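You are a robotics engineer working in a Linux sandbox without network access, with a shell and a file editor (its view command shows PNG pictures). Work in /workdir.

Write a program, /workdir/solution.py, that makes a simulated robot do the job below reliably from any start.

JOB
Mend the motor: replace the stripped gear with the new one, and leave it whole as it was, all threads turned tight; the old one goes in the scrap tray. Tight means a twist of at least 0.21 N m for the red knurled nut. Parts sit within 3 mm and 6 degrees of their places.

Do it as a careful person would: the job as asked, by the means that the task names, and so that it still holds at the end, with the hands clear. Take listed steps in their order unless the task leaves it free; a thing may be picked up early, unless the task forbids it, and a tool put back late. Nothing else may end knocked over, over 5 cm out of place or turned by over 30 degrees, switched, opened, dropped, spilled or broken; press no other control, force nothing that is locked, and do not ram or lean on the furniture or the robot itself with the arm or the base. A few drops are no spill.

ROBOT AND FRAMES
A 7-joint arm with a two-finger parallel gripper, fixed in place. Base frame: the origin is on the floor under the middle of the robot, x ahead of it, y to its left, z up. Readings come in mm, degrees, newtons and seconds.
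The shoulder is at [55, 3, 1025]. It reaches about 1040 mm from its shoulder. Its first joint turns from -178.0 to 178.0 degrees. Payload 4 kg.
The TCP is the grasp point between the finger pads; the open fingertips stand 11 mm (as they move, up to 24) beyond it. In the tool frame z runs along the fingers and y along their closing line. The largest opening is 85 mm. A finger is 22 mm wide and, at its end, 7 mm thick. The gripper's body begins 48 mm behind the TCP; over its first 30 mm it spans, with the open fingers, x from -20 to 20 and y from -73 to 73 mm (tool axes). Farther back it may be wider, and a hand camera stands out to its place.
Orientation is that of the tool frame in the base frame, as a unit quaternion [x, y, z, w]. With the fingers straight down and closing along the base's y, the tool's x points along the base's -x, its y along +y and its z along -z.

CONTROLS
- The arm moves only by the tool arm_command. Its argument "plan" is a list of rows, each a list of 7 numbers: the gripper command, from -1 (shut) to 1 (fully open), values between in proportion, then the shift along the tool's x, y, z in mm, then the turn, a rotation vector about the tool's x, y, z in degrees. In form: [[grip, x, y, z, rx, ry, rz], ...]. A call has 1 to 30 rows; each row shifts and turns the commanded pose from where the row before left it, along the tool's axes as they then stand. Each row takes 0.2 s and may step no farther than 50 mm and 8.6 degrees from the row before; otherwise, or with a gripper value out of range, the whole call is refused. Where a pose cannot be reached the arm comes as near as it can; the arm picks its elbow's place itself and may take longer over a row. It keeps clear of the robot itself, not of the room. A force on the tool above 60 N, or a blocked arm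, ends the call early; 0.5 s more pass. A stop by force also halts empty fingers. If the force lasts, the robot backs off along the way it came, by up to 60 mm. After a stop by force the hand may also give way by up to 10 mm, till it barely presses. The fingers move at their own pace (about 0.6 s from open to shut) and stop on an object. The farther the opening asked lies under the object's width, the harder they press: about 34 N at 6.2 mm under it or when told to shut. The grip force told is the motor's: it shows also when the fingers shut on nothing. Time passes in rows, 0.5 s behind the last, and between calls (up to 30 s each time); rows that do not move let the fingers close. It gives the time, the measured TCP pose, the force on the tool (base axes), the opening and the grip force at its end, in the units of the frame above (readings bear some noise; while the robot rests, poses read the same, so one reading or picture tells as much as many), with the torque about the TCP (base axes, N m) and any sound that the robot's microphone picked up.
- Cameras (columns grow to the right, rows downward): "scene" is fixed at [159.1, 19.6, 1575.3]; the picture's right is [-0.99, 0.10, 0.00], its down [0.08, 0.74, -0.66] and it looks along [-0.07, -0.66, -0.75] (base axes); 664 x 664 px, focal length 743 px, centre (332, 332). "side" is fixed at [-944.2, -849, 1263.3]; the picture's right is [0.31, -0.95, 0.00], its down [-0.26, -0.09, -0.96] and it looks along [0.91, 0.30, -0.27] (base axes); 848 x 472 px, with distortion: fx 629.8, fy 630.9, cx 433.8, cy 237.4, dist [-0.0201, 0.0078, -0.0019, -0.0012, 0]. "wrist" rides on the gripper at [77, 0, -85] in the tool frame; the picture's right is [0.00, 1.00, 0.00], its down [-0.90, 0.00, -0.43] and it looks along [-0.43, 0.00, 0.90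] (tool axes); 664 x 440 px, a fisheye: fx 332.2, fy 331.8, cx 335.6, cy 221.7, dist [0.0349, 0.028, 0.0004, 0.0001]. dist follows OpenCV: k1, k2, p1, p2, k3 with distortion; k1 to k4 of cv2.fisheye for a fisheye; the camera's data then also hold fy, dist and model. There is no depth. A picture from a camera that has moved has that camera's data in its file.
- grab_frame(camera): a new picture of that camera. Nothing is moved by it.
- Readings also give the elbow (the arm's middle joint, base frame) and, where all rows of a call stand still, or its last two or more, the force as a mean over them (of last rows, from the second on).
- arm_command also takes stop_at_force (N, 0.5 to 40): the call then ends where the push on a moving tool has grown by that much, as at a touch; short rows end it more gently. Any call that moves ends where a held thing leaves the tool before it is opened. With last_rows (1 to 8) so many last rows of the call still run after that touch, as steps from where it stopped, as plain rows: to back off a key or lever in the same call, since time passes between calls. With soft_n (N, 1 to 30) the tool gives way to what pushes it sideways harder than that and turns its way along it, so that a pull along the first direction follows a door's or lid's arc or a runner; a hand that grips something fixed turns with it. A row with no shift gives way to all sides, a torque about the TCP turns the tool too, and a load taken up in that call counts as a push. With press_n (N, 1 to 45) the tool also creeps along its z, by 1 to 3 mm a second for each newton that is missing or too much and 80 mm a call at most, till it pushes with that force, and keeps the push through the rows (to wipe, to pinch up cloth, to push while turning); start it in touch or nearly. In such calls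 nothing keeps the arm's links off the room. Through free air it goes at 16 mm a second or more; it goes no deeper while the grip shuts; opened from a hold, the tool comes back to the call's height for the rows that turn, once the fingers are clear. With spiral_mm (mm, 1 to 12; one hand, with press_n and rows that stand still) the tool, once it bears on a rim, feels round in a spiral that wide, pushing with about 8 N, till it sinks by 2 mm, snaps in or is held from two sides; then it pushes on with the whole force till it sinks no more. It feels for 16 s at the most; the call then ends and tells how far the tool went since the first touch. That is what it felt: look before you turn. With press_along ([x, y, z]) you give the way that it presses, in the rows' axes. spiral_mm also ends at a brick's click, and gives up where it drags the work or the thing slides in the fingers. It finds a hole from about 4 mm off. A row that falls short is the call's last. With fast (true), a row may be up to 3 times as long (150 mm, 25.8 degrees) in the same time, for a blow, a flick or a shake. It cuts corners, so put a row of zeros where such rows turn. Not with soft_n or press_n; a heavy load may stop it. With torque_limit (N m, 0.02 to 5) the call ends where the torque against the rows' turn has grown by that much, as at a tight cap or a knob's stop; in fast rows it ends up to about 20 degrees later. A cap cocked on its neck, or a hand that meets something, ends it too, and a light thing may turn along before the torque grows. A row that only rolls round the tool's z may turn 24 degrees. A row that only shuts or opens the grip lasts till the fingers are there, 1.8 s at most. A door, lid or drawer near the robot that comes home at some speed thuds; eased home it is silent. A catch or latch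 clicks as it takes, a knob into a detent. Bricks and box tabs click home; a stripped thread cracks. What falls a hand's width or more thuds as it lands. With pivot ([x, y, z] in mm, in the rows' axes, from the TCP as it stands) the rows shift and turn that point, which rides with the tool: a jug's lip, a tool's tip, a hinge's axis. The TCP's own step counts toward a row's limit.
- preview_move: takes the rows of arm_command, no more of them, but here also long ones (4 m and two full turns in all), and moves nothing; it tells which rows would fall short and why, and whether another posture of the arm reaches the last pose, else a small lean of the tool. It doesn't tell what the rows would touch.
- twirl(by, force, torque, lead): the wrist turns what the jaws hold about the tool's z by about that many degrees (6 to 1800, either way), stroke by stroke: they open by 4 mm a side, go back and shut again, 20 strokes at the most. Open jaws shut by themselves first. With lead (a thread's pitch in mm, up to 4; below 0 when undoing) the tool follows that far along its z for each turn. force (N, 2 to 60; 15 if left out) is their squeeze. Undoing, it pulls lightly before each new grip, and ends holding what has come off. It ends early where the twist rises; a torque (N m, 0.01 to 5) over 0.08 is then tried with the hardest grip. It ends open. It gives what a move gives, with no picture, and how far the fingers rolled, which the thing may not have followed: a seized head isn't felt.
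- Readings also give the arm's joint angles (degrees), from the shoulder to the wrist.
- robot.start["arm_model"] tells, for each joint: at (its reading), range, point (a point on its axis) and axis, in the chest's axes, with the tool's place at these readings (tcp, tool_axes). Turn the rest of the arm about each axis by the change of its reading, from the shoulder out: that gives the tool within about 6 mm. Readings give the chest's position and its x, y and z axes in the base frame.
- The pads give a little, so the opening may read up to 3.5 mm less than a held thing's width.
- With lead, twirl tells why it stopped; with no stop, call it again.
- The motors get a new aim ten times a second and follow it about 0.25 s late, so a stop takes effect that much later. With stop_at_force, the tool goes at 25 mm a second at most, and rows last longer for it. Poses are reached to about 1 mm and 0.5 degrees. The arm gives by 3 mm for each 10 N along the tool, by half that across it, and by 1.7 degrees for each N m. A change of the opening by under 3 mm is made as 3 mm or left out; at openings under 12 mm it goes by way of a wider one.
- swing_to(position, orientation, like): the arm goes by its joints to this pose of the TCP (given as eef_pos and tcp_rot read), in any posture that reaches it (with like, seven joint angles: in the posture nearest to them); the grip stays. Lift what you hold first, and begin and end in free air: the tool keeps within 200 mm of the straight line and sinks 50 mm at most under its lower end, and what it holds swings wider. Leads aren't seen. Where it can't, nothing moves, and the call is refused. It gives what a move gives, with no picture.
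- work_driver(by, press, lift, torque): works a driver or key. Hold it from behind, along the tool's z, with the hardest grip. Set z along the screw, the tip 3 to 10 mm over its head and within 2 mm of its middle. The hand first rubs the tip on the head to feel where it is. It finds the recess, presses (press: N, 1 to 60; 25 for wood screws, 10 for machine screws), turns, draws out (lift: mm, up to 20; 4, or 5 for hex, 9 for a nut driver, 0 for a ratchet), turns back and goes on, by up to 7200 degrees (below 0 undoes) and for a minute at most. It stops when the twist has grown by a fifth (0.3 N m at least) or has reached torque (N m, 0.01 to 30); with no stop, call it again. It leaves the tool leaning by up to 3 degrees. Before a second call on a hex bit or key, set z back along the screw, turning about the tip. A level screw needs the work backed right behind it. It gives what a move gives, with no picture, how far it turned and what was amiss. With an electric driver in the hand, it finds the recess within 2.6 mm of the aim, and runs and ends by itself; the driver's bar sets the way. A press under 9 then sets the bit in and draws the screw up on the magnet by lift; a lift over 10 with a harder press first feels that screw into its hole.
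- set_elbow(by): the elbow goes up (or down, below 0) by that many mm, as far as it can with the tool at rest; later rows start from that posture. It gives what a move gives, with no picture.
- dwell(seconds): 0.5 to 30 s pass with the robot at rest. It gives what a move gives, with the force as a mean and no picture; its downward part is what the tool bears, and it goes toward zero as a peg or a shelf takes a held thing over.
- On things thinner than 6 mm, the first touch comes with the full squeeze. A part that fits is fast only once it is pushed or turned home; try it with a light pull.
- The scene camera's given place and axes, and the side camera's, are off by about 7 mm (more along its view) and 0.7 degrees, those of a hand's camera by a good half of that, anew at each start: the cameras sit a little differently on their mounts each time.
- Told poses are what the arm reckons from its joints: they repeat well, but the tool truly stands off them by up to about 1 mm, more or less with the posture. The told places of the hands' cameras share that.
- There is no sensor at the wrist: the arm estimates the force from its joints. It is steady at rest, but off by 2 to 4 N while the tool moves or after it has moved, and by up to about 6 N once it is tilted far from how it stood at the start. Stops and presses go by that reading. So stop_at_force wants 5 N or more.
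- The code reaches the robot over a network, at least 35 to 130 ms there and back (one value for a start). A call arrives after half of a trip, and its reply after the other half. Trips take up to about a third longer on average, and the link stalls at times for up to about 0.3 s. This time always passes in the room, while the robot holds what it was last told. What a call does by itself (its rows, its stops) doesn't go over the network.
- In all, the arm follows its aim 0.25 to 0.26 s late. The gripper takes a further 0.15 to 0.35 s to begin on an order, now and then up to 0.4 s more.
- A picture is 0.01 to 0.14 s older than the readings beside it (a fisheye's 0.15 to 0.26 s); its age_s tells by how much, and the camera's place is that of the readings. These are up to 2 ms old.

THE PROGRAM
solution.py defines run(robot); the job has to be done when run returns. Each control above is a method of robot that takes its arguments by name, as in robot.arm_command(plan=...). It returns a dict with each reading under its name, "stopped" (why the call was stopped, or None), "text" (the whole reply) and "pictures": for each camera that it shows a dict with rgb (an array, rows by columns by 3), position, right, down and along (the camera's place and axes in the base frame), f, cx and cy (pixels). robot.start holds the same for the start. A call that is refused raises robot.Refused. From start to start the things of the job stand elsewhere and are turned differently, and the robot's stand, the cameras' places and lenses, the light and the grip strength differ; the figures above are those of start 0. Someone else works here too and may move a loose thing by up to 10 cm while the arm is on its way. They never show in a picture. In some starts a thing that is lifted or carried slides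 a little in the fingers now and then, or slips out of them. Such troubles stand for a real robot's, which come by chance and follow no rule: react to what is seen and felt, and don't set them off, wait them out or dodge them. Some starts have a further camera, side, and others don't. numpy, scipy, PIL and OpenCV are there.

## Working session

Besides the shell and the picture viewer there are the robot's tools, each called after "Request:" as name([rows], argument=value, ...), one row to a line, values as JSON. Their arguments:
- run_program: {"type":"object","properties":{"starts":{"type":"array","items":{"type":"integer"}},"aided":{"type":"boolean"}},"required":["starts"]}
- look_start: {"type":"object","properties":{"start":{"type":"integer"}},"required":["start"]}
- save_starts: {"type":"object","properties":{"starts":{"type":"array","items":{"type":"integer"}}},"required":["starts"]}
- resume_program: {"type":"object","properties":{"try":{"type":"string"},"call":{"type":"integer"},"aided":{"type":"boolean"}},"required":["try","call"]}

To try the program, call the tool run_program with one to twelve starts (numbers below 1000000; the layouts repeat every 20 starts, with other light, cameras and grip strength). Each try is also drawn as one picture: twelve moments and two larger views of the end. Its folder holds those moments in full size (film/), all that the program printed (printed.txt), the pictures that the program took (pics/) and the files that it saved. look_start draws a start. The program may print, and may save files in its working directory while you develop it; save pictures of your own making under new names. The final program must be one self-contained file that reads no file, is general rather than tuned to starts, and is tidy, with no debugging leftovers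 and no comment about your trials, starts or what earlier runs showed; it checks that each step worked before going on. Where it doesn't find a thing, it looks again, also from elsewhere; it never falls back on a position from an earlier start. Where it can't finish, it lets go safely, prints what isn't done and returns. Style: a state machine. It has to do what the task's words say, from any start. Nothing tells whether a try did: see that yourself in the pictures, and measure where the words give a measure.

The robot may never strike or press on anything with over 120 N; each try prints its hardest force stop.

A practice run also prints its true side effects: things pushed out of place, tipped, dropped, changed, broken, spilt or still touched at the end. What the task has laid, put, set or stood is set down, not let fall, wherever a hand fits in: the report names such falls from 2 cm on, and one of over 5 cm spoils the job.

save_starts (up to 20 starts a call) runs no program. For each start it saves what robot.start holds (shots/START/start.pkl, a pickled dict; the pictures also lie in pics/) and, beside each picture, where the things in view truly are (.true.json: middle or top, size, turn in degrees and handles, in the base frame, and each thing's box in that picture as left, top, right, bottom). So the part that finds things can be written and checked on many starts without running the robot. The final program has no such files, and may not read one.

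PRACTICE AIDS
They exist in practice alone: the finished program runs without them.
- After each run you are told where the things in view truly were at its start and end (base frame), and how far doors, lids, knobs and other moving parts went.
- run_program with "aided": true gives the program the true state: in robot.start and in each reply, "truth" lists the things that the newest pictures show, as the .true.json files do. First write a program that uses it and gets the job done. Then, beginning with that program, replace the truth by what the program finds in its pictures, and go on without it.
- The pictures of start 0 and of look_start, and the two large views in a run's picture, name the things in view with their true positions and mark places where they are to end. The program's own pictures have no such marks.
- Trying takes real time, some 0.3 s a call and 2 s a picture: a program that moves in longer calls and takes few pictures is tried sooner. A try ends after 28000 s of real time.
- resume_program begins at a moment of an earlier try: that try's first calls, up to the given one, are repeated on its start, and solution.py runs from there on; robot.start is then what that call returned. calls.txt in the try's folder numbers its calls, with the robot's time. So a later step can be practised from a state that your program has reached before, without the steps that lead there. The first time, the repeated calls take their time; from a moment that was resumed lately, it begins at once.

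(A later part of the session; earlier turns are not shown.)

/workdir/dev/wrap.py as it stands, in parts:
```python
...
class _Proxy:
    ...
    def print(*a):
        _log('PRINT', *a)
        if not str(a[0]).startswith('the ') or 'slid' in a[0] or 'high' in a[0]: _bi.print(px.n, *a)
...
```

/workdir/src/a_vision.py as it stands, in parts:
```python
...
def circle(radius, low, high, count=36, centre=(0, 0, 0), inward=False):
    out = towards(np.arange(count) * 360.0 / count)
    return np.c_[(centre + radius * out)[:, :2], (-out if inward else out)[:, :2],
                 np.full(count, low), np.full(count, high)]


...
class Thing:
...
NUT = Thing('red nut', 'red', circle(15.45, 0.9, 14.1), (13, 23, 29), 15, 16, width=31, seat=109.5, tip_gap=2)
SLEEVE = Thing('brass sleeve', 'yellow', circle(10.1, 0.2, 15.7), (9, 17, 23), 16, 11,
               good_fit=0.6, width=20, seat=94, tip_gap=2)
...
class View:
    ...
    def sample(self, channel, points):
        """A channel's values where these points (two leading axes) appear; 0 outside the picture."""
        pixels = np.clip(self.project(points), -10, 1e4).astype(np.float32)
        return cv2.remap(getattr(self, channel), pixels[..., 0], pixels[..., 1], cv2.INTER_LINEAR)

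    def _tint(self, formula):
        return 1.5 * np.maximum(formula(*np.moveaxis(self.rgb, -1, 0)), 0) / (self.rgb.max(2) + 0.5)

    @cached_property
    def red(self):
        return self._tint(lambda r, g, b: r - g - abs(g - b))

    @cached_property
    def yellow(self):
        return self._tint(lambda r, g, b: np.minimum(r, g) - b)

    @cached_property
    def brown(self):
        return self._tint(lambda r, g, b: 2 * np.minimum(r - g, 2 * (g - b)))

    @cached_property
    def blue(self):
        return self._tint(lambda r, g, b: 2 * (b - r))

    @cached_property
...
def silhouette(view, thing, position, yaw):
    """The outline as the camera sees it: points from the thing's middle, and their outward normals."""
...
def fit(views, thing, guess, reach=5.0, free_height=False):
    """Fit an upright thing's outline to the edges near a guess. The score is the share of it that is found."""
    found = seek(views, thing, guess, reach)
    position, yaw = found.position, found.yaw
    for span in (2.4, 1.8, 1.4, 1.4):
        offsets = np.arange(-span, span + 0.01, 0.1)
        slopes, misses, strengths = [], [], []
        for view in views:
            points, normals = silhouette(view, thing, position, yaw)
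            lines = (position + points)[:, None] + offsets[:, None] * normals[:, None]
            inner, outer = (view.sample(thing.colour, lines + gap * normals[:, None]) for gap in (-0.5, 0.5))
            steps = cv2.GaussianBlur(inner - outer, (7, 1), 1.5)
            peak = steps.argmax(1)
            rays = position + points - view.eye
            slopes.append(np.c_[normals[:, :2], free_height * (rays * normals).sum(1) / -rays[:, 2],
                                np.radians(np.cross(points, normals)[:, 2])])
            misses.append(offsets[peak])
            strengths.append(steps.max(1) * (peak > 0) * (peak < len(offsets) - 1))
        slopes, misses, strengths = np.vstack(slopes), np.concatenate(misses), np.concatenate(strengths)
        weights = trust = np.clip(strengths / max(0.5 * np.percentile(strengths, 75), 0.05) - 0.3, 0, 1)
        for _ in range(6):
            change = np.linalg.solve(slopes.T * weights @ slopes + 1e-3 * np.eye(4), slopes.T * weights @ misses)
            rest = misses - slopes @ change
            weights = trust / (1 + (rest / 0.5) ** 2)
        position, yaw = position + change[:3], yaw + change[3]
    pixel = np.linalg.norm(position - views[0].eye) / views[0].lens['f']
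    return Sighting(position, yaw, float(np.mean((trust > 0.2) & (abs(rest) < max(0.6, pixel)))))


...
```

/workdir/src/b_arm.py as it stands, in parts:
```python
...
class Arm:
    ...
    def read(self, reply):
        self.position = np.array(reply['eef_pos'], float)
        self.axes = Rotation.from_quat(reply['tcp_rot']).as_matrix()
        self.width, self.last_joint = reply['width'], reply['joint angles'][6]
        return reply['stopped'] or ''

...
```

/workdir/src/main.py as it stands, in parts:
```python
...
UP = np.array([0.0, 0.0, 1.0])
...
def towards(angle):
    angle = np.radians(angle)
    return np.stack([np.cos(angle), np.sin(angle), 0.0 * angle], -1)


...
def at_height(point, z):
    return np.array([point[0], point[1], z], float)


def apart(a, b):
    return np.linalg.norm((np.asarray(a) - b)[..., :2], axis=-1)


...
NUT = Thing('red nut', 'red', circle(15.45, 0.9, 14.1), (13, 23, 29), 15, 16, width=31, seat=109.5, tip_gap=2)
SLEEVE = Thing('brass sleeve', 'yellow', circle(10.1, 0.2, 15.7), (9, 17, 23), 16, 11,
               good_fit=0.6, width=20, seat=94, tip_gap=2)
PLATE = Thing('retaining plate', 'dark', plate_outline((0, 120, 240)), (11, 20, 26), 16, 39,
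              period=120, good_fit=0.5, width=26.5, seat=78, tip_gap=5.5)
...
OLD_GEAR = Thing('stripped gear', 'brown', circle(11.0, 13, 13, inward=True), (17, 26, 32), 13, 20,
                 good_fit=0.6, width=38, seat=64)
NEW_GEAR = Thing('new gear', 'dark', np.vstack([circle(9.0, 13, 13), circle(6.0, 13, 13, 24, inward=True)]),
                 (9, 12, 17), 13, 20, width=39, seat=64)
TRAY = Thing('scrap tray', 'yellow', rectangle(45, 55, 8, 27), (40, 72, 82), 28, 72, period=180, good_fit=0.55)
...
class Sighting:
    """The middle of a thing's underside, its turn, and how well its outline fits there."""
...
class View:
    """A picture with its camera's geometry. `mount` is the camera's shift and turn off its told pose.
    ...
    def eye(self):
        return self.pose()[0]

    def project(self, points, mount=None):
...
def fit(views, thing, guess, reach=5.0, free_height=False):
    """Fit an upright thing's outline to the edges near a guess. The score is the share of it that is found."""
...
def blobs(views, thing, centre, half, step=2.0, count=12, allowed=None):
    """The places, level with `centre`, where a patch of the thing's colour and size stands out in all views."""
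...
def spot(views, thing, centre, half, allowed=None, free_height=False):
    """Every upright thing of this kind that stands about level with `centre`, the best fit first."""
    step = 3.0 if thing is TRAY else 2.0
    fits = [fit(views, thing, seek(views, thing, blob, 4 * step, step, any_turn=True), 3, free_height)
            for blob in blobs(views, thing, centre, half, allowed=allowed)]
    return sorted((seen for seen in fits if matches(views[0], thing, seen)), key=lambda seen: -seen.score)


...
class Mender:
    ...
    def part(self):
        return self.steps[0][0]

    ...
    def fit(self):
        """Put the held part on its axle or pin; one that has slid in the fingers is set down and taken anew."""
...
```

```bash
cd /workdir; cat dev/wrap.py; cat dev/build.sh; cat dev/mont.py; grep -E "STATE|  > |^ > |PIC|CAL" runs/008_start8/log.txt | cut -c1-220 | head -80
```

```text
# ================= development wrapper (not part of the final program)
import pickle as _pk, traceback as _tb, builtins as _bi, time as _time
_LOG = open('log.txt', 'w', buffering=1)
def _log(*a): _bi.print(*a, file=_LOG)
def _r(x, n=1): return np.round(np.array(x, float), n).tolist()
_NAMES = {NUT: 'red knurled nut', SLEEVE: 'brass axle sleeve', PLATE: 'black retaining plate', NEW_GEAR: 'new gear', OLD_GEAR: 'stripped gear', TRAY: 'scrap tray'}
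class _Proxy:
    def __init__(s, r): s.r = r; s.start = r.start; s.Refused = r.Refused; s.n = 0; s.m = None; s.last = r.start; s.truth = None
    def true(s, part):
        for t in s.truth or []:
            if t['name'] == _NAMES.get(part):
                if 'centre' not in t: return np.array(t['top'], float) - 4 * UP, t['yaw'], 0
                c = np.array(t['centre'], float) - UP * part.height / 2
                if part is PLATE: c = c + 7.9 * towards(t['yaw'] + 90)
                return c, t['yaw'], t['tilt']
    def __getattr__(s, name):
        def call(**kw):
            o = getattr(s.r, name)(**kw); s.n += 1
            if o.get('truth') is not None: s.truth = o['truth']
            if name == 'grab_frame':
                d = dict(o['pictures'][kw['camera']]); d.update(eef=np.array(s.last['eef_pos']), quat=s.last['tcp_rot'], truth=o.get('truth'), width=s.last['width'], mount=s.m.mount.copy(), foot=None if s.m.motor is None else s.m.foot.copy(), front=s.m.front)
                d['rgb'] = cv2.imencode('.png', d['rgb'])[1]
                _pk.dump(d, open('p%03d.pkl' % s.n, 'wb')); _log('  ', s.n, 'PIC', kw['camera']); return o
            s.last = o
            if name == 'dwell': return o
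            extra = ''
            if s.m.arm.holding and s.true(s.m.arm.holding):
                c, y, t = s.true(s.m.arm.holding); extra = 'HELD %s y%.0f t%s' % (_r((c - o['eef_pos']) @ Rotation.from_quat(o['tcp_rot']).as_matrix()), y, t)
            snd = [l for l in o['text'].split('\n') if l.startswith(('sound', 'heard', 'micro', 'fingers rolled'))]
            _log('  ', s.n, name[:3], len(kw.get('plan', [])), 'G' if len(kw) > 1 else '', o['time_s'], o['eef_pos'], 'F', o['ft_force'], 'Tz', o['wrist_torque'][2], 'w', o['width'], 'j', round(o['joint angles'][2]), round(o['joint angles'][6]), (o['stopped'] or '')[:60], extra, *snd)
            return o
        return call
def _fmt(v):
    if isinstance(v, Sighting): return 'S(%s y%.1f s%.2f)' % (_r(v.position), v.yaw, v.score)
    if isinstance(v, Grip): return 'Grip(%s y%.1f d%.1f %s)' % (_r(v.offset), v.yaw, v.depth, v.clear)
    if isinstance(v, Thing): return v.name
    if isinstance(v, View): return 'view'
    if isinstance(v, (list, tuple)): return '(' + ', '.join(map(_fmt, v)) + ')'
    if isinstance(v, (np.ndarray, float)): return str(_r(v))
    return str(v)
def run(robot):
    global print
    px = _Proxy(robot); m = Mender(px); px.m = m
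    def print(*a):
        _log('PRINT', *a)
        if not str(a[0]).startswith('the ') or 'slid' in a[0] or 'high' in a[0]: _bi.print(px.n, *a)
    def trace(name, state):
        f = getattr(m, name)
        def g(*a, **k):
            if state: _log('STATE', name, m.steps and (m.part.name, m.goal.name), 'tries', m.tries, 'cpu %.0f' % _time.process_time())
            out = f(*a, **k)
            if not state:
                t = a and isinstance(a[0], Thing) and px.true(a[0])
                _log(' >', name, _fmt(a), '->', _fmt(out), 'TRUE ' + _fmt(t) if t else '')
            if name == 'calibrate': _log('CAL', _fmt(m.motor), _r(m.mount, 2), 'front', m.front, _fmt(px.true(NUT)), {k.name: _fmt(v) for k, v in m.last.items() if k in (TRAY, NEW_GEAR)})
            return out
        setattr(m, name, g)
    for st in State:
        if st is not State.END: trace(st.name.lower(), True)
    for n in ('on_peg', 'confirm', 'aloft', 'place_of', 'see_in_hand', 'plan', 'parking_spot', 'touch_nut'): trace(n, False)
    try: m.run()
    except Exception: _log(_tb.format_exc()); _bi.print('EXC', _tb.format_exc()[-600:])
#!/bin/bash
cd /workdir; cat src/a_vision.py src/b_arm.py src/c_job.py > src/main.py
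if [ "$1" = final ]; then cp src/main.py solution.py; else cat src/main.py dev/wrap.py > solution.py; fi
python -m pyflakes src/main.py 2>/dev/null; python -c "import ast;ast.parse(open('solution.py').read())"
import sys,pickle,numpy as np
from PIL import Image, ImageDraw
def mont(files,out,cols=2,scale=1.0,crop=None):
    ims=[]
    for f in files:
        im=Image.fromarray(pickle.load(open(f,'rb'))['rgb']) if f.endswith('pkl') else Image.open(f).convert('RGB')
        if crop: im=im.crop(crop)
        im=im.resize((int(im.width*scale),int(im.height*scale)),Image.LANCZOS)
        ImageDraw.Draw(im).text((3,3),f.split('/')[-1],fill=(255,0,255)); ims.append(im)
    w=max(i.width for i in ims);h=max(i.height for i in ims)
    M=Image.new('RGB',(w*cols,h*((len(ims)+cols-1)//cols)))
    for k,i in enumerate(ims): M.paste(i,(k%cols*w,k//cols*h))
    M.save(out)
if __name__=='__main__':
    crop=None if sys.argv[4]=='-' else tuple(map(int,sys.argv[4].split(',')))
    mont(sys.argv[5:],sys.argv[1],int(sys.argv[2]),float(sys.argv[3]),crop)
STATE find_motor ('red nut', 'MAT') tries 0 cpu 0
   2 PIC scene
   6 PIC wrist
STATE calibrate ('red nut', 'MAT') tries 0 cpu 3
   9 PIC wrist
   12 PIC wrist
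   15 PIC wrist
   19 PIC wrist
   23 PIC wrist
 > touch_nut () -> 865.9 
CAL S([632.6, -228.4, 741.4] y0.1 s19.00) [1.91, -0.88, 6.91, -0.04, -0.12, -0.08] front 180.1161341272134 ([632.0, -229.0, 851.5], -90.0, 0) {'new gear': 'S([675.3, -376.7, 741.4] y-0.0 s1.00)', 'scrap tray': 'S([652.6,
STATE locate ('red nut', 'MAT') tries 0 cpu 7
   30 PIC wrist
 > on_peg (red nut) -> S([632.6, -228.4, 851.0] y180.1 s0.81) TRUE ([632.0, -229.0, 851.5], -90.0, 0)
 > place_of (red nut, S([632.6, -228.4, 851.0] y180.1 s0.81)) -> Place.MOTOR TRUE ([632.0, -229.0, 851.5], -90.0, 0)
STATE grasp ('red nut', 'MAT') tries 1 cpu 7
STATE unscrew ('red nut', 'MAT') tries 1 cpu 7
STATE park ('red nut', 'MAT') tries 1 cpu 7
 > parking_spot (red nut, 97.8, 0.0) -> [512.6, -238.4, 741.4] TRUE ([633.0, -227.0, 899.5], 142.0, 0)
   97 PIC wrist
STATE locate ('red nut', 'MAT') tries 1 cpu 7
 > plan (red nut, S([512.6, -238.4, 741.4] y97.8 s0.00)) -> ([512.6, -238.4, 766.9], 180.1, 0, 27.0) TRUE ([513.0, -238.0, 741.5], 144.0, 0)
   106 PIC wrist
 > confirm (red nut, S([512.6, -238.4, 741.4] y97.8 s0.00)) -> S([513.3, -237.5, 741.4] y0.0 s0.81) TRUE ([513.0, -238.0, 741.5], 144.0, 0)
 > place_of (red nut, S([513.3, -237.5, 741.4] y0.0 s0.81)) -> Place.MAT TRUE ([513.0, -238.0, 741.5], 144.0, 0)
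STATE locate ('brass sleeve', 'MAT') tries 0 cpu 8
   109 PIC wrist
 > on_peg (brass sleeve) -> S([632.6, -228.4, 835.4] y180.1 s0.75) TRUE ([632.0, -229.0, 836.0], -90.0, 0)
 > place_of (brass sleeve, S([632.6, -228.4, 835.4] y180.1 s0.75)) -> Place.MOTOR TRUE ([632.0, -229.0, 836.0], -90.0, 0)
STATE grasp ('brass sleeve', 'MAT') tries 1 cpu 8
STATE park ('brass sleeve', 'MAT') tries 1 cpu 8
 > parking_spot (brass sleeve, 180.1, 0.0) -> [522.6, -178.4, 741.4] TRUE ([632.0, -228.0, 889.0], -90.0, 0)
   120 PIC wrist
STATE locate ('brass sleeve', 'MAT') tries 1 cpu 8
 > plan (brass sleeve, S([522.6, -178.4, 741.4] y-179.9 s0.00)) -> ([522.6, -178.4, 767.7], 480.1, 0, 15.6) TRUE ([522.0, -180.0, 742.0], -90.0, 0)
   129 PIC wrist
 > confirm (brass sleeve, S([522.6, -178.4, 741.4] y-179.9 s0.00)) -> None TRUE ([522.0, -180.0, 742.0], -90.0, 0)
   133 PIC wrist
   136 PIC wrist
 > plan (brass sleeve, S([522.3, -179.6, 741.4] y0.0 s0.92)) -> ([522.3, -179.6, 767.7], 465.1, 0, 12.6) TRUE ([522.0, -180.0, 742.0], -90.0, 0)
   139 PIC wrist
 > confirm (brass sleeve, S([522.3, -179.6, 741.4] y0.0 s0.92)) -> None TRUE ([522.0, -180.0, 742.0], -90.0, 0)
   142 PIC wrist
 > plan (brass sleeve, S([523.1, -179.5, 741.4] y0.0 s0.72)) -> ([523.1, -179.5, 767.7], 240.1, 0, 10.8) TRUE ([522.0, -180.0, 742.0], -90.0, 0)
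   145 PIC wrist
 > confirm (brass sleeve, S([523.1, -179.5, 741.4] y0.0 s0.72)) -> None TRUE ([522.0, -180.0, 742.0], -90.0, 0)
   148 PIC wrist
 > plan (brass sleeve, S([523.1, -179.5, 741.4] y0.0 s0.94)) -> ([523.1, -179.5, 767.7], 480.1, 0, 12.6) TRUE ([522.0, -180.0, 742.0], -90.0, 0)
   151 PIC wrist
 > confirm (brass sleeve, S([523.1, -179.5, 741.4] y0.0 s0.94)) -> None TRUE ([522.0, -180.0, 742.0], -90.0, 0)
   155 PIC wrist
 > plan (brass sleeve, S([523.5, -179.7, 741.4] y0.0 s0.61)) -> ([523.5, -179.7, 767.7], 240.1, 0, 10.8) TRUE ([522.0, -180.0, 742.0], -90.0, 0)
   158 PIC wrist
 > confirm (brass sleeve, S([523.5, -179.7, 741.4] y0.0 s0.61)) -> None TRUE ([522.0, -180.0, 742.0], -90.0, 0)
   161 PIC wrist
   164 PIC wrist
 > aloft (brass sleeve, [522.6, -178.4, 741.4]) -> None TRUE ([522.0, -180.0, 742.0], -90.0, 0)
STATE recover ('brass sleeve', 'MAT') tries 2 cpu 10
STATE locate ('brass sleeve', 'MAT') tries 2 cpu 10
 > plan (brass sleeve, S([522.6, -178.4, 741.4] y-179.9 s0.00)) -> ([522.6, -178.4, 767.7], 480.1, 0, 13.2) TRUE ([522.0, -180.0, 742.0], -90.0, 0)
   167 PIC wrist
 > confirm (brass sleeve, S([522.6, -178.4, 741.4] y-179.9 s0.00)) -> None TRUE ([522.0, -180.0, 742.0], -90.0, 0)
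   171 PIC wrist
   174 PIC wrist
 > plan (brass sleeve, S([521.8, -179.5, 741.4] y0.0 s0.92)) -> ([521.8, -179.5, 767.7], 480.1, 0, 13.2) TRUE ([522.0, -180.0, 742.0], -90.0, 0)
   177 PIC wrist
 > confirm (brass sleeve, S([521.8, -179.5, 741.4] y0.0 s0.92)) -> None TRUE ([522.0, -180.0, 742.0], -90.0, 0)
 > plan (brass sleeve, S([757.4, 167.4, 741.4] y0.0 s0.61)) -> ([752.5, 168.7, 769.4], 345.1, 12, -12.6) TRUE ([522.0, -180.0, 742.0], -90.0, 0)
   180 PIC wrist
 > confirm (brass sleeve, S([757.4, 167.4, 741.4] y0.0 s0.61)) -> None TRUE ([522.0, -180.0, 742.0], -90.0, 0)
   183 PIC wrist
 > plan (brass sleeve, S([522.4, -179.0, 741.4] y0.0 s0.78)) -> ([522.4, -179.0, 767.7], 465.1, 0, 13.2) TRUE ([522.0, -180.0, 742.0], -90.0, 0)
   186 PIC wrist
 > confirm (brass sleeve, S([522.4, -179.0, 741.4] y0.0 s0.78)) -> None TRUE ([522.0, -180.0, 742.0], -90.0, 0)
   189 PIC wrist
 > plan (brass sleeve, S([523.0, -179.5, 741.4] y-0.0 s0.97)) -> ([523.0, -179.5, 767.7], 465.1, 0, 12.6) TRUE ([522.0, -180.0, 742.0], -90.0, 0)
   192 PIC wrist
 > confirm (brass sleeve, S([523.0, -179.5, 741.4] y-0.0 s0.97)) -> None TRUE ([522.0, -180.0, 742.0], -90.0, 0)
   196 PIC wrist
   199 PIC wrist
```

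```bash
cd /workdir; cat > dev/mont.py <<'E'
import sys,pickle,numpy as np,cv2
from PIL import Image, ImageDraw
def load(f):
    d=pickle.load(open(f,'rb'))
    if np.ndim(d['rgb'])<3: d['rgb']=cv2.imdecode(d['rgb'],1)
    return d
def mont(files,out,cols=2,scale=1.0,crop=None):
    ims=[]
    for f in files:
        im=Image.fromarray(load(f)['rgb']) if f.endswith('pkl') else Image.open(f).convert('RGB')
        if crop: im=im.crop(crop)
        im=im.resize((int(im.width*scale),int(im.height*scale)),Image.LANCZOS)
        ImageDraw.Draw(im).text((3,3),'/'.join(f.split('/')[-2:]),fill=(255,0,255)); ims.append(im)
    w=max(i.width for i in ims);h=max(i.height for i in ims)
    M=Image.new('RGB',(w*cols,h*((len(ims)+cols-1)//cols)))
    for k,i in enumerate(ims): M.paste(i,(k%cols*w,k//cols*h))
    M.save(out)
if __name__=='__main__':
    crop=None if sys.argv[4]=='-' else tuple(map(int,sys.argv[4].split(',')))
    mont(sys.argv[5:],sys.argv[1],int(sys.argv[2]),float(sys.argv[3]),crop)
E
python dev/mont.py /tmp/m.png 2 1 - runs/008_start8/p{106,129,136,145}.pkl; for s in 1 2 12; do echo == $s; grep -E "STATE|^ > |PIC" runs/008_start$s/log.txt | awk '/STATE scrap/{f=1} f' | head -12 | cut -c1-200; done
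```

```text
== 1
STATE scrap ('stripped gear', 'TRAY') tries 1 cpu 21
 > plan (scrap tray, S([142.6, -579.7, 741.6] y-44.9 s0.92)) -> ([142.6, -579.7, 765.8], 135.1, 0, 29.4) TRUE ([143.0, -578.0, 742.0], -135.0, 0)
   179 PIC wrist
 > confirm (scrap tray, S([142.6, -579.7, 741.6] y-44.9 s0.92)) -> S([142.8, -579.3, 741.6] y-44.9 s0.98) TRUE ([143.0, -578.0, 742.0], -135.0, 0)
 > plan (scrap tray, S([142.8, -579.3, 741.6] y-44.9 s0.98)) -> ([142.8, -579.3, 765.8], 135.1, 0, 29.4) TRUE ([143.0, -578.0, 742.0], -135.0, 0)
STATE locate ('stripped gear', 'TRAY') tries 1 cpu 21
 > plan (stripped gear, S([142.8, -579.3, 745.6] y-224.9 s0.00)) -> ([142.8, -579.3, 769.8], 225.3, 0, -4.2) TRUE ([144.0, -579.0, 745.5], -135.0, 0)
   188 PIC wrist
 > confirm (stripped gear, S([142.8, -579.3, 745.6] y-224.9 s0.00)) -> None TRUE ([144.0, -579.0, 745.5], -135.0, 0)
   191 PIC wrist
   194 PIC wrist
   197 PIC wrist
== 2
STATE scrap ('stripped gear', 'TRAY') tries 1 cpu 10
 > plan (scrap tray, S([375.9, -474.4, 741.4] y-44.7 s0.94)) -> ([375.9, -474.4, 765.6], 135.3, 0, 39.0) TRUE ([377.0, -474.0, 742.0], -135.0, 0)
   160 PIC wrist
 > confirm (scrap tray, S([375.9, -474.4, 741.4] y-44.7 s0.94)) -> S([377.4, -474.1, 741.4] y-44.7 s1.00) TRUE ([377.0, -474.0, 742.0], -135.0, 0)
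 > plan (scrap tray, S([377.4, -474.1, 741.4] y-44.7 s1.00)) -> ([377.4, -474.1, 765.6], 135.3, 0, 42.0) TRUE ([377.0, -474.0, 742.0], -135.0, 0)
STATE locate ('stripped gear', 'TRAY') tries 1 cpu 10
 > plan (stripped gear, S([377.4, -474.1, 745.4] y-224.7 s0.00)) -> ([377.4, -474.1, 769.6], 420.5, 0, -12.0) TRUE ([379.0, -474.0, 745.5], -145.0, 0)
   170 PIC wrist
 > confirm (stripped gear, S([377.4, -474.1, 745.4] y-224.7 s0.00)) -> None TRUE ([379.0, -474.0, 745.5], -145.0, 0)
   174 PIC wrist
   177 PIC wrist
   180 PIC wrist
== 12
STATE scrap ('stripped gear', 'TRAY') tries 1 cpu 24
 > plan (scrap tray, S([411.3, -298.9, 741.5] y-45.1 s0.94)) -> ([411.3, -298.9, 765.7], 134.9, 0, 39.0) TRUE ([412.0, -298.0, 742.0], -135.0, 0)
   292 PIC wrist
 > confirm (scrap tray, S([411.3, -298.9, 741.5] y-45.1 s0.94)) -> S([412.4, -297.7, 741.5] y-45.1 s0.88) TRUE ([412.0, -298.0, 742.0], -135.0, 0)
 > plan (scrap tray, S([412.4, -297.7, 741.5] y-45.1 s0.88)) -> ([412.4, -297.7, 765.7], 134.9, 0, 42.0) TRUE ([412.0, -298.0, 742.0], -135.0, 0)
STATE locate ('stripped gear', 'TRAY') tries 1 cpu 24
 > plan (stripped gear, S([412.4, -297.7, 745.5] y-225.1 s0.00)) -> ([412.4, -297.7, 769.7], 210.3, 0, -12.6) TRUE ([412.0, -298.0, 745.5], -136.0, 0)
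   301 PIC wrist
 > confirm (stripped gear, S([412.4, -297.7, 745.5] y-225.1 s0.00)) -> None TRUE ([412.0, -298.0, 745.5], -136.0, 0)
   304 PIC wrist
   307 PIC wrist
   310 PIC wrist
```

View /tmp/m.png

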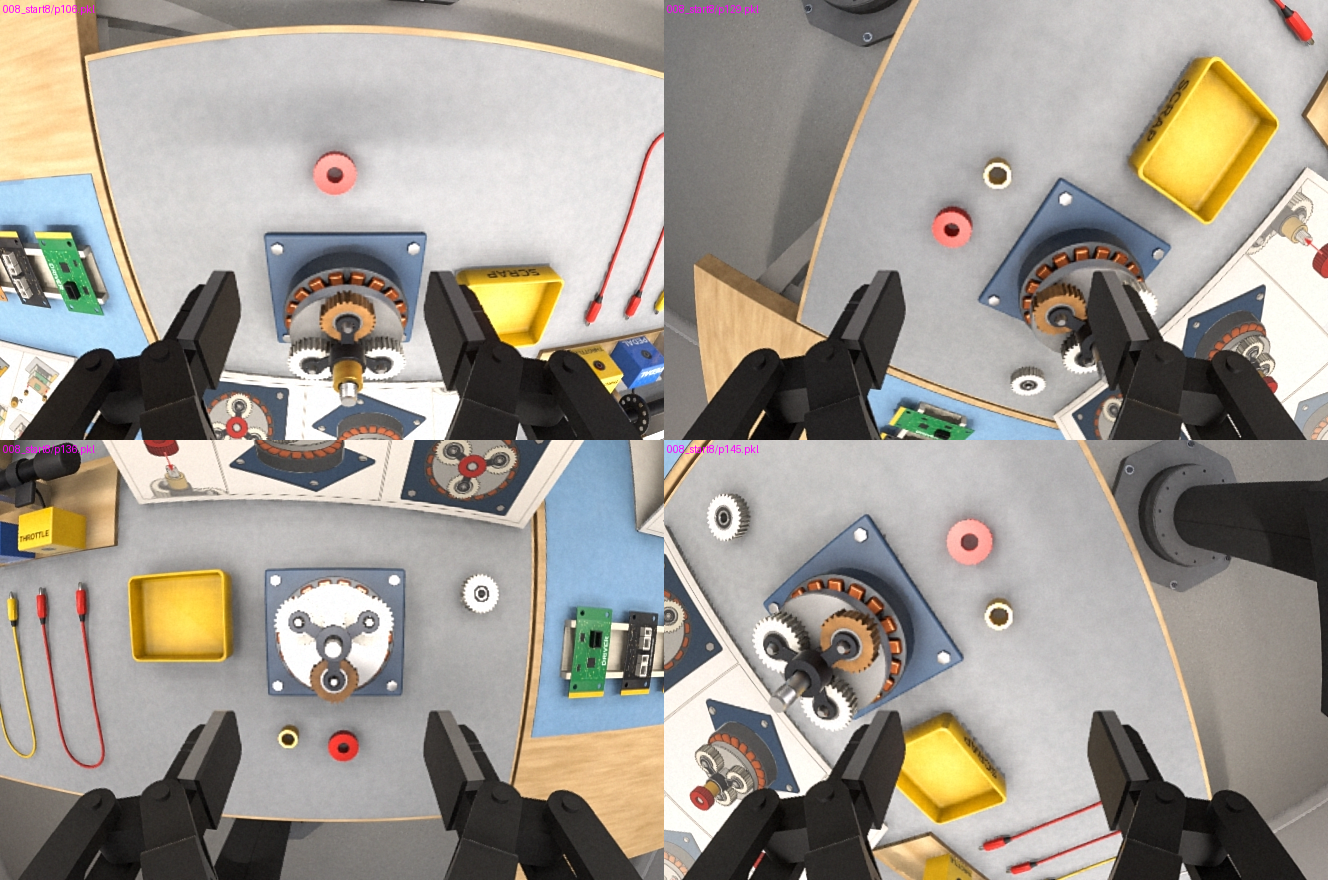

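```bash
cd /workdir; python dev/mont.py /tmp/m.png 3 2 225,70,445,270 runs/008_start1/p188.pkl runs/008_start2/p170.pkl runs/008_start12/p301.pkl runs/008_start8/p{129,145,139}.pkl; grep -E "^ > confirm \(brass" runs/008_start12/log.txt | cut -c1-200 | head
```

```text
 > confirm (brass sleeve, S([245.2, -266.4, 741.5] y-224.7 s0.00)) -> None TRUE ([245.0, -266.0, 742.0], -134.0, 0)
 > confirm (brass sleeve, S([244.9, -265.2, 741.5] y-0.0 s0.89)) -> None TRUE ([245.0, -266.0, 742.0], -134.0, 0)
 > confirm (brass sleeve, S([245.6, -266.1, 741.5] y0.0 s0.81)) -> None TRUE ([245.0, -266.0, 742.0], -134.0, 0)
 > confirm (brass sleeve, S([155.2, -356.4, 741.5] y-224.7 s0.00)) -> None TRUE ([157.0, -357.0, 742.0], -134.0, 0)
 > confirm (brass sleeve, S([158.0, -356.4, 741.5] y-0.0 s0.83)) -> None TRUE ([157.0, -357.0, 742.0], -134.0, 0)
 > confirm (brass sleeve, S([549.3, -432.3, 741.5] y-0.0 s0.72)) -> None TRUE ([157.0, -357.0, 742.0], -134.0, 0)
 > confirm (brass sleeve, S([157.3, -355.7, 741.5] y0.0 s0.69)) -> None TRUE ([157.0, -357.0, 742.0], -134.0, 0)
 > confirm (brass sleeve, S([157.3, -356.3, 741.5] y-0.0 s0.69)) -> None TRUE ([157.0, -357.0, 742.0], -134.0, 0)
 > confirm (brass sleeve, S([157.2, -356.6, 741.5] y-0.0 s1.00)) -> None TRUE ([157.0, -357.0, 742.0], -134.0, 0)
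 > confirm (brass sleeve, S([155.2, -356.4, 741.5] y-224.7 s0.00)) -> None TRUE ([157.0, -357.0, 742.0], -134.0, 0)
```

View /tmp/m.png

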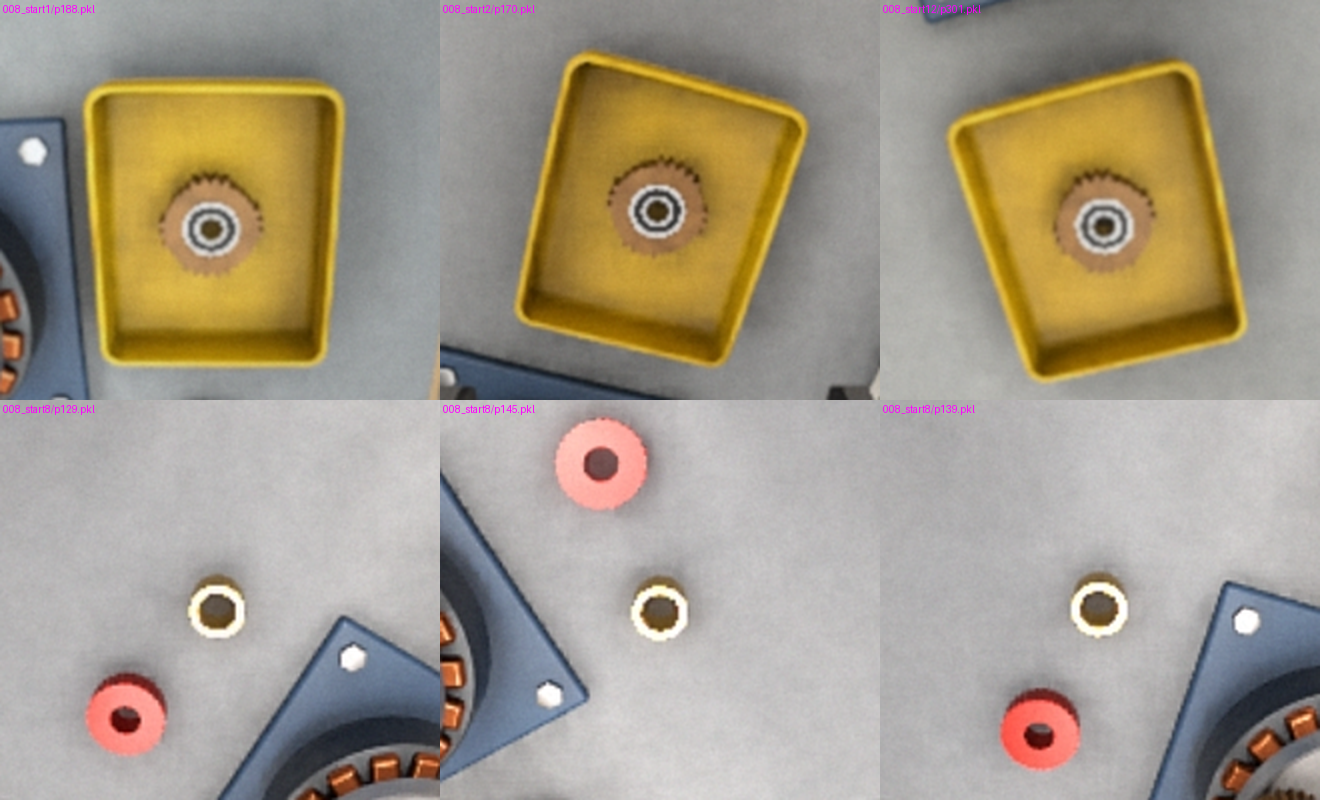

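```bash
cd /workdir; cat > dev/data.py <<'E'
import sys,glob,pickle,os,numpy as np,cv2
sys.path.insert(0,'/workdir/src'); sys.path.insert(0,'/workdir/dev')
from mont import load
import main as M
from main import *
NAMES = {NUT: 'red knurled nut', SLEEVE: 'brass axle sleeve', PLATE: 'black retaining plate', NEW_GEAR: 'new gear', OLD_GEAR: 'stripped gear', TRAY: 'scrap tray'}
def true(d,part):
    for t in d.get('truth') or []:
        if t['name']==NAMES[part] and 'centre' in t:
            c=np.array(t['centre'],float)-UP*part.height/2
            if part is PLATE: c=c+7.9*towards(t['yaw']+90)
            return c,t['yaw']+(90 if part is PLATE else 0),t['tilt']
def pics(pattern):
    for f in sorted(glob.glob(pattern)):
        d=load(f)
        if d.get('model')!='fisheye': continue
        run=f.split('/')[-2]
        if 'mount' not in d:
            d['mount']=np.load('/tmp/cal2_%s.npy'%run)[:6]
        elif d.get('front') is None: continue
        yield f,d
E
cat > dev/t_det.py <<'E'
from data import *
things=[t for t in NAMES if any(a in t.name for a in sys.argv[1].split(','))]
for thing in things:
    res=[]
    for pat in sys.argv[2:]:
      seenkeys=set()
      for f,d in pics(pat):
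        t=true(d,thing)
        if t is None or t[0][2]>748 or t[2]>3: continue
        v=View(d,d['mount']); px=v.project(t[0]+8*UP)
        if not(60<px[0]<600 and 40<px[1]<235): continue
        key=(f.split('/')[-2],)+tuple(np.round(v.eye/10))
        if key in seenkeys: continue
        seenkeys.add(key)
        c=at_height(t[0]+[7,-9,0],741.5 if t[0][2]<744 else 745.5)
        s=spot([v],thing,c,140)
        near=[x for x in s if apart(x.position,t[0])<6]
        false=[x for x in s if apart(x.position,t[0])>=6]
        off=apart(t[0],v.eye)/(v.eye[2]-742)
        direct=fit([v],thing,Sighting(at_height(t[0],c[2]),t[1]),3)
        b=[x.score for x in blobs([v],thing,c,30) if apart(x.position,t[0])<10]
        res.append((f,near[0].score if near else 0,apart(near[0].position,t[0]) if near else -1,off,direct.score,max(b,default=0),[(np.round(x.position[:2]).tolist(),round(x.score,2)) for x in false]))
    sc=np.array([r[1] for r in res]); print(thing.name,len(res),'found',(sc>0).sum(),'score pct',np.percentile(sc,[5,25,50]).round(2),'err',np.percentile([r[2] for r in res if r[2]>=0] or [0],[50,95,100]).round(1),'blob',np.percentile([r[5] for r in res],[0,5,25,50]).round(2),'with false',sum(bool(r[6]) for r in res))
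    for r in [r for r in res if r[1]==0][:12]: print('  miss',r[0][5:],'off %.2f direct %.2f blob %.2f'%r[3:6])
    for r in [r for r in res if r[6]][:8]: print('  false',r[0][5:],r[6])
E
ls /tmp/cal2_*; cd /workdir; time python dev/t_det.py nut,sleeve,plate,gear,tray 'runs/008_*/*.pkl' 'runs/006_*/*.pkl'
```

```text
/tmp/cal2_006_start0.npy
/tmp/cal2_006_start14.npy
/tmp/cal2_006_start3.npy
/tmp/cal2_006_start8.npy
red nut 83 found 57 score pct [0.   0.   0.86] err [1.  1.8 1.9] blob [0.26 0.31 0.42 0.49] with false 0
  miss 008_start1/p119.pkl off 0.19 direct 0.56 blob 0.41
  miss 008_start1/p133.pkl off 0.25 direct 0.58 blob 0.40
  miss 008_start12/p105.pkl off 0.06 direct 0.33 blob 0.51
  miss 008_start12/p124.pkl off 0.20 direct 0.61 blob 0.42
  miss 008_start12/p127.pkl off 0.12 direct 0.56 blob 0.44
  miss 008_start12/p139.pkl off 0.20 direct 0.58 blob 0.42
  miss 008_start12/p151.pkl off 0.09 direct 0.47 blob 0.37
  miss 008_start12/p171.pkl off 0.21 direct 0.61 blob 0.43
  miss 008_start12/p175.pkl off 0.12 direct 0.61 blob 0.46
  miss 008_start12/p203.pkl off 0.14 direct 0.50 blob 0.37
  miss 008_start12/p234.pkl off 0.20 direct 0.58 blob 0.42
  miss 008_start12/p238.pkl off 0.06 direct 0.53 blob 0.56
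brass sleeve 78 found 44 score pct [0.   0.   0.68] err [0.9 1.8 2.2] blob [0.1  0.12 0.16 0.22] with false 0
  miss 008_start1/p148.pkl off 0.43 direct 0.56 blob 0.19
  miss 008_start12/p124.pkl off 0.32 direct 0.47 blob 0.17
  miss 008_start12/p127.pkl off 0.22 direct 0.36 blob 0.10
  miss 008_start12/p139.pkl off 0.33 direct 0.36 blob 0.17
  miss 008_start12/p151.pkl off 0.30 direct 0.33 blob 0.13
  miss 008_start12/p171.pkl off 0.33 direct 0.47 blob 0.17
  miss 008_start12/p175.pkl off 0.22 direct 0.31 blob 0.11
  miss 008_start12/p203.pkl off 0.32 direct 0.25 blob 0.14
  miss 008_start12/p210.pkl off 0.29 direct 0.39 blob 0.12
  miss 008_start12/p213.pkl off 0.32 direct 0.33 blob 0.14
  miss 008_start12/p429.pkl off 0.22 direct 0.36 blob 0.10
  miss 008_start2/p174.pkl off 0.20 direct 0.44 blob 0.17
retaining plate 40 found 40 score pct [0.75 0.85 0.91] err [1.1 1.9 1.9] blob [0.22 0.23 0.29 0.34] with false 0
new gear 67 found 67 score pct [0.82 0.98 1.  ] err [1.3 2.3 2.5] blob [0.26 0.29 0.36 0.42] with false 1
  false 008_start2/p189.pkl [([267.0, -613.0], 0.72)]
stripped gear 41 found 0 score pct [0. 0. 0.] err [0. 0. 0.] blob [0. 0. 0. 0.] with false 1
  miss 008_start1/p188.pkl off 0.33 direct 1.00 blob 0.00
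  miss 008_start1/p191.pkl off 0.16 direct 0.94 blob 0.00
  miss 008_start1/p203.pkl off 0.57 direct 0.97 blob 0.00
  miss 008_start1/p206.pkl off 0.30 direct 0.97 blob 0.00
  miss 008_start1/p209.pkl off 0.30 direct 0.97 blob 0.00
  miss 008_start1/p236.pkl off 0.32 direct 1.00 blob 0.00
  miss 008_start1/p302.pkl off 0.30 direct 0.94 blob 0.00
  miss 008_start12/p301.pkl off 0.32 direct 1.00 blob 0.00
  miss 008_start12/p304.pkl off 0.67 direct 0.97 blob 0.00
  miss 008_start12/p307.pkl off 0.47 direct 1.00 blob 0.00
  miss 008_start12/p313.pkl off 0.04 direct 1.00 blob 0.00
  miss 008_start12/p319.pkl off 0.30 direct 1.00 blob 0.00
  false 006_start14/nut_hover.pkl [([714.0, -471.0], 0.67), ([469.0, -578.0], 0.61)]
scrap tray 82 found 80 score pct [0.65 0.77 0.9 ] err [0.9 2.1 2.9] blob [0. 0. 0. 0.] with false 1
  miss 008_start12/p093.pkl off 0.74 direct 0.12 blob 0.00
  miss 006_start0/plt_down.pkl off 0.81 direct 0.08 blob 0.00
  false 006_start8/nut_hover.pkl [([778.0, 68.0], 0.83)]
real	2m12.851s
user	2m8.640s
sys	0m2.324s
```

```bash
cd /workdir; cat > dev/t_show.py <<'E'
from data import *
thing=[t for t in NAMES if sys.argv[1] in t.name][0]; chans=sys.argv[2].split(',')
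cols=[]
for f in sys.argv[3:]:
    d=load(f); m=d['mount'] if 'mount' in d else np.load('/tmp/cal2_%s.npy'%f.split('/')[-2])[:6]
    v=View(d,m); t=true(d,thing); px=v.project(t[0]+8*UP); h=int(v.lens['f']*thing.radius*2/np.linalg.norm(t[0]-v.eye))
    s=fit([v],thing,Sighting(t[0],t[1]),3)
    pts=v.project(s.position+silhouette(v,thing,s.position,s.yaw)[0]); k=220/(2*h)
    A=np.array([[k,0,110-k*px[0]],[0,k,110-k*px[1]]])
    im=cv2.warpAffine(d['rgb'],A,(220,220),flags=cv2.INTER_CUBIC)
    for p in pts: cv2.circle(im,tuple(np.round(A@[*p,1]).astype(int)),1,(0,255,0),-1)
    cv2.putText(im,'%.2f'%s.score,(3,14),0,0.5,(255,0,255),1)
    col=[im]
    for c in chans:
        g=cv2.warpAffine(getattr(v,c).astype(np.float32),A,(220,220),flags=cv2.INTER_CUBIC)
        if c=='dark': g=g+0.5
        col.append(np.dstack([np.clip(g*300,0,255).astype(np.uint8)]*3))
    cols.append(np.vstack(col))
cv2.imwrite('/tmp/m.png',np.hstack(cols)[...,::-1])
E
python dev/t_show.py nut red runs/008_start1/p{119,133}.pkl runs/008_start12/p{105,124,151,238}.pkl; cp /tmp/m.png /tmp/m1.png;python dev/t_show.py sleeve yellow runs/008_start1/p148.pkl runs/008_start12/p{124,127,203,213}.pkl runs/008_start2/p174.pkl; python -c "
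import cv2,numpy as np;cv2.imwrite('/tmp/m.png',np.vstack([cv2.imread('/tmp/m1.png'),cv2.imread('/tmp/m.png')]))"
```

```text
(no output)
```

View /tmp/m.png

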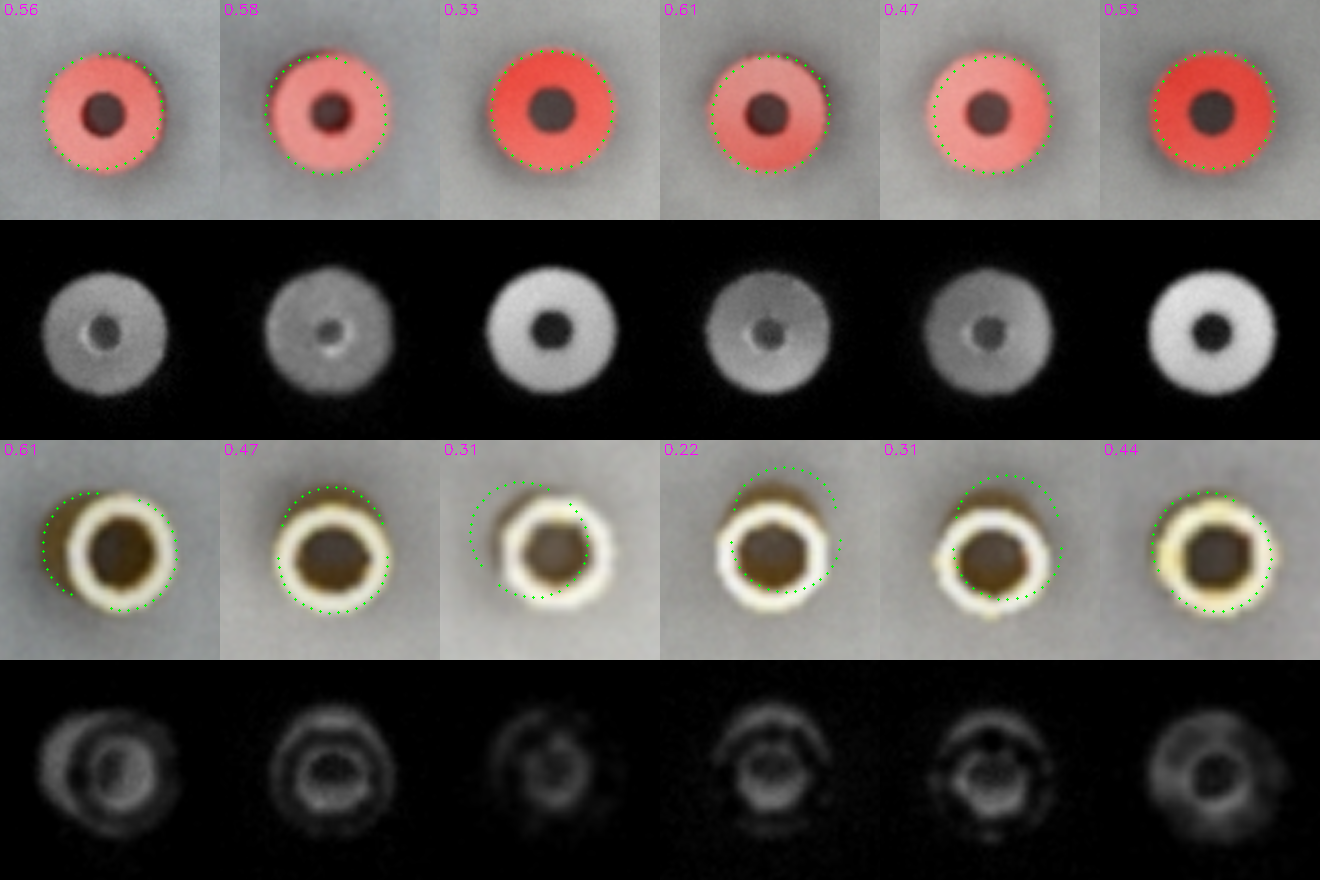

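```bash
cd /workdir; python - <<'E'
import re
p='src/a_vision.py'; s=open(p).read()
s=s.replace("""        return self._tint(lambda r, g, b: 2 * np.minimum(r - g, 2 * (g - b)))
""","""        return self._tint(lambda r, g, b: 2 * np.min([r - g, 2 * (g - b), 2 * r - 3 * g + b], 0))
""")
s=s.replace("""    @cached_property
    def brown(self):""","""    @cached_property
    def brass(self):
        \"\"\"Yellow, or the white glare of polished metal.\"\"\"
        level = np.clip(100 * self.rgb.mean(2), 1, 255)
        glare = level / cv2.medianBlur(level.astype(np.uint8), 61) - 1.08
        return np.maximum(self.yellow, np.minimum(1.2 * glare, 0.3))

    @cached_property
    def brown(self):""")
s=s.replace("SLEEVE = Thing('brass sleeve', 'yellow',","SLEEVE = Thing('brass sleeve', 'brass',")
s=s.replace("""    position, yaw = found.position, found.yaw
    for span""","""    position, yaw, bleed = found.position, found.yaw, 0.0
    stiffness = np.diag([1e-3] * 4 + [1e3 if free_height and len(views) == 1 else 2.0])
    for span""")
s=s.replace("lines = (position + points)[:, None] + offsets[:, None] * normals[:, None]","lines = (position + points)[:, None] + (bleed + offsets)[:, None] * normals[:, None]")
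s=s.replace("np.radians(np.cross(points, normals)[:, 2])])","np.radians(np.cross(points, normals)[:, 2]), np.ones(len(points))])")
s=s.replace("slopes + 1e-3 * np.eye(4), slopes","slopes + stiffness, slopes")
s=s.replace("position, yaw = position + change[:3], yaw + change[3]","position, yaw, bleed = position + change[:3], yaw + change[3], np.clip(bleed + change[4], -1.0, 1.2)")
open(p,'w').write(s)
E
dev/build.sh; time python dev/t_det.py nut,sleeve,plate,gear,tray 'runs/008_*/*.pkl' 'runs/006_*/*.pkl'
```

```text
red nut 83 found 83 score pct [0.92 0.97 0.97] err [0.9 1.7 2.1] blob [0.26 0.31 0.42 0.49] with false 0
brass sleeve 78 found 78 score pct [0.81 0.92 0.94] err [0.8 1.8 2.3] blob [0.15 0.17 0.21 0.25] with false 3
  false 008_start1/p127.pkl [([264.0, -651.0], 0.64)]
  false 008_start12/p151.pkl [([322.0, -374.0], 0.69)]
  false 008_start8/p139.pkl [([642.0, -226.0], 0.61)]
retaining plate 40 found 40 score pct [0.75 0.86 0.91] err [1.1 1.9 2. ] blob [0.22 0.23 0.29 0.34] with false 0
new gear 67 found 67 score pct [0.82 1.   1.  ] err [1.4 2.3 2.5] blob [0.26 0.29 0.36 0.42] with false 1
  false 006_start3/plt_on.pkl [([281.0, -536.0], 0.7)]
stripped gear 41 found 41 score pct [0.92 0.97 1.  ] err [0.6 1.2 1.8] blob [0.   0.21 0.23 0.24] with false 3
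  false 006_start0/plt_got.pkl [([206.0, -552.0], 0.69)]
  false 006_start14/plt_done.pkl [([712.0, -473.0], 0.64)]
  false 006_start8/nut_hover.pkl [([687.0, -229.0], 0.67)]
scrap tray 82 found 81 score pct [0.69 0.82 0.92] err [0.9 2.  2.7] blob [0. 0. 0. 0.] with false 2
  miss 006_start0/plt_down.pkl off 0.81 direct 0.06 blob 0.00
  false 008_start8/p298.pkl [([779.0, 73.0], 0.65)]
  false 006_start8/nut_hover.pkl [([778.0, 68.0], 0.81)]
real	2m17.373s
user	2m12.623s
sys	0m2.471s
```

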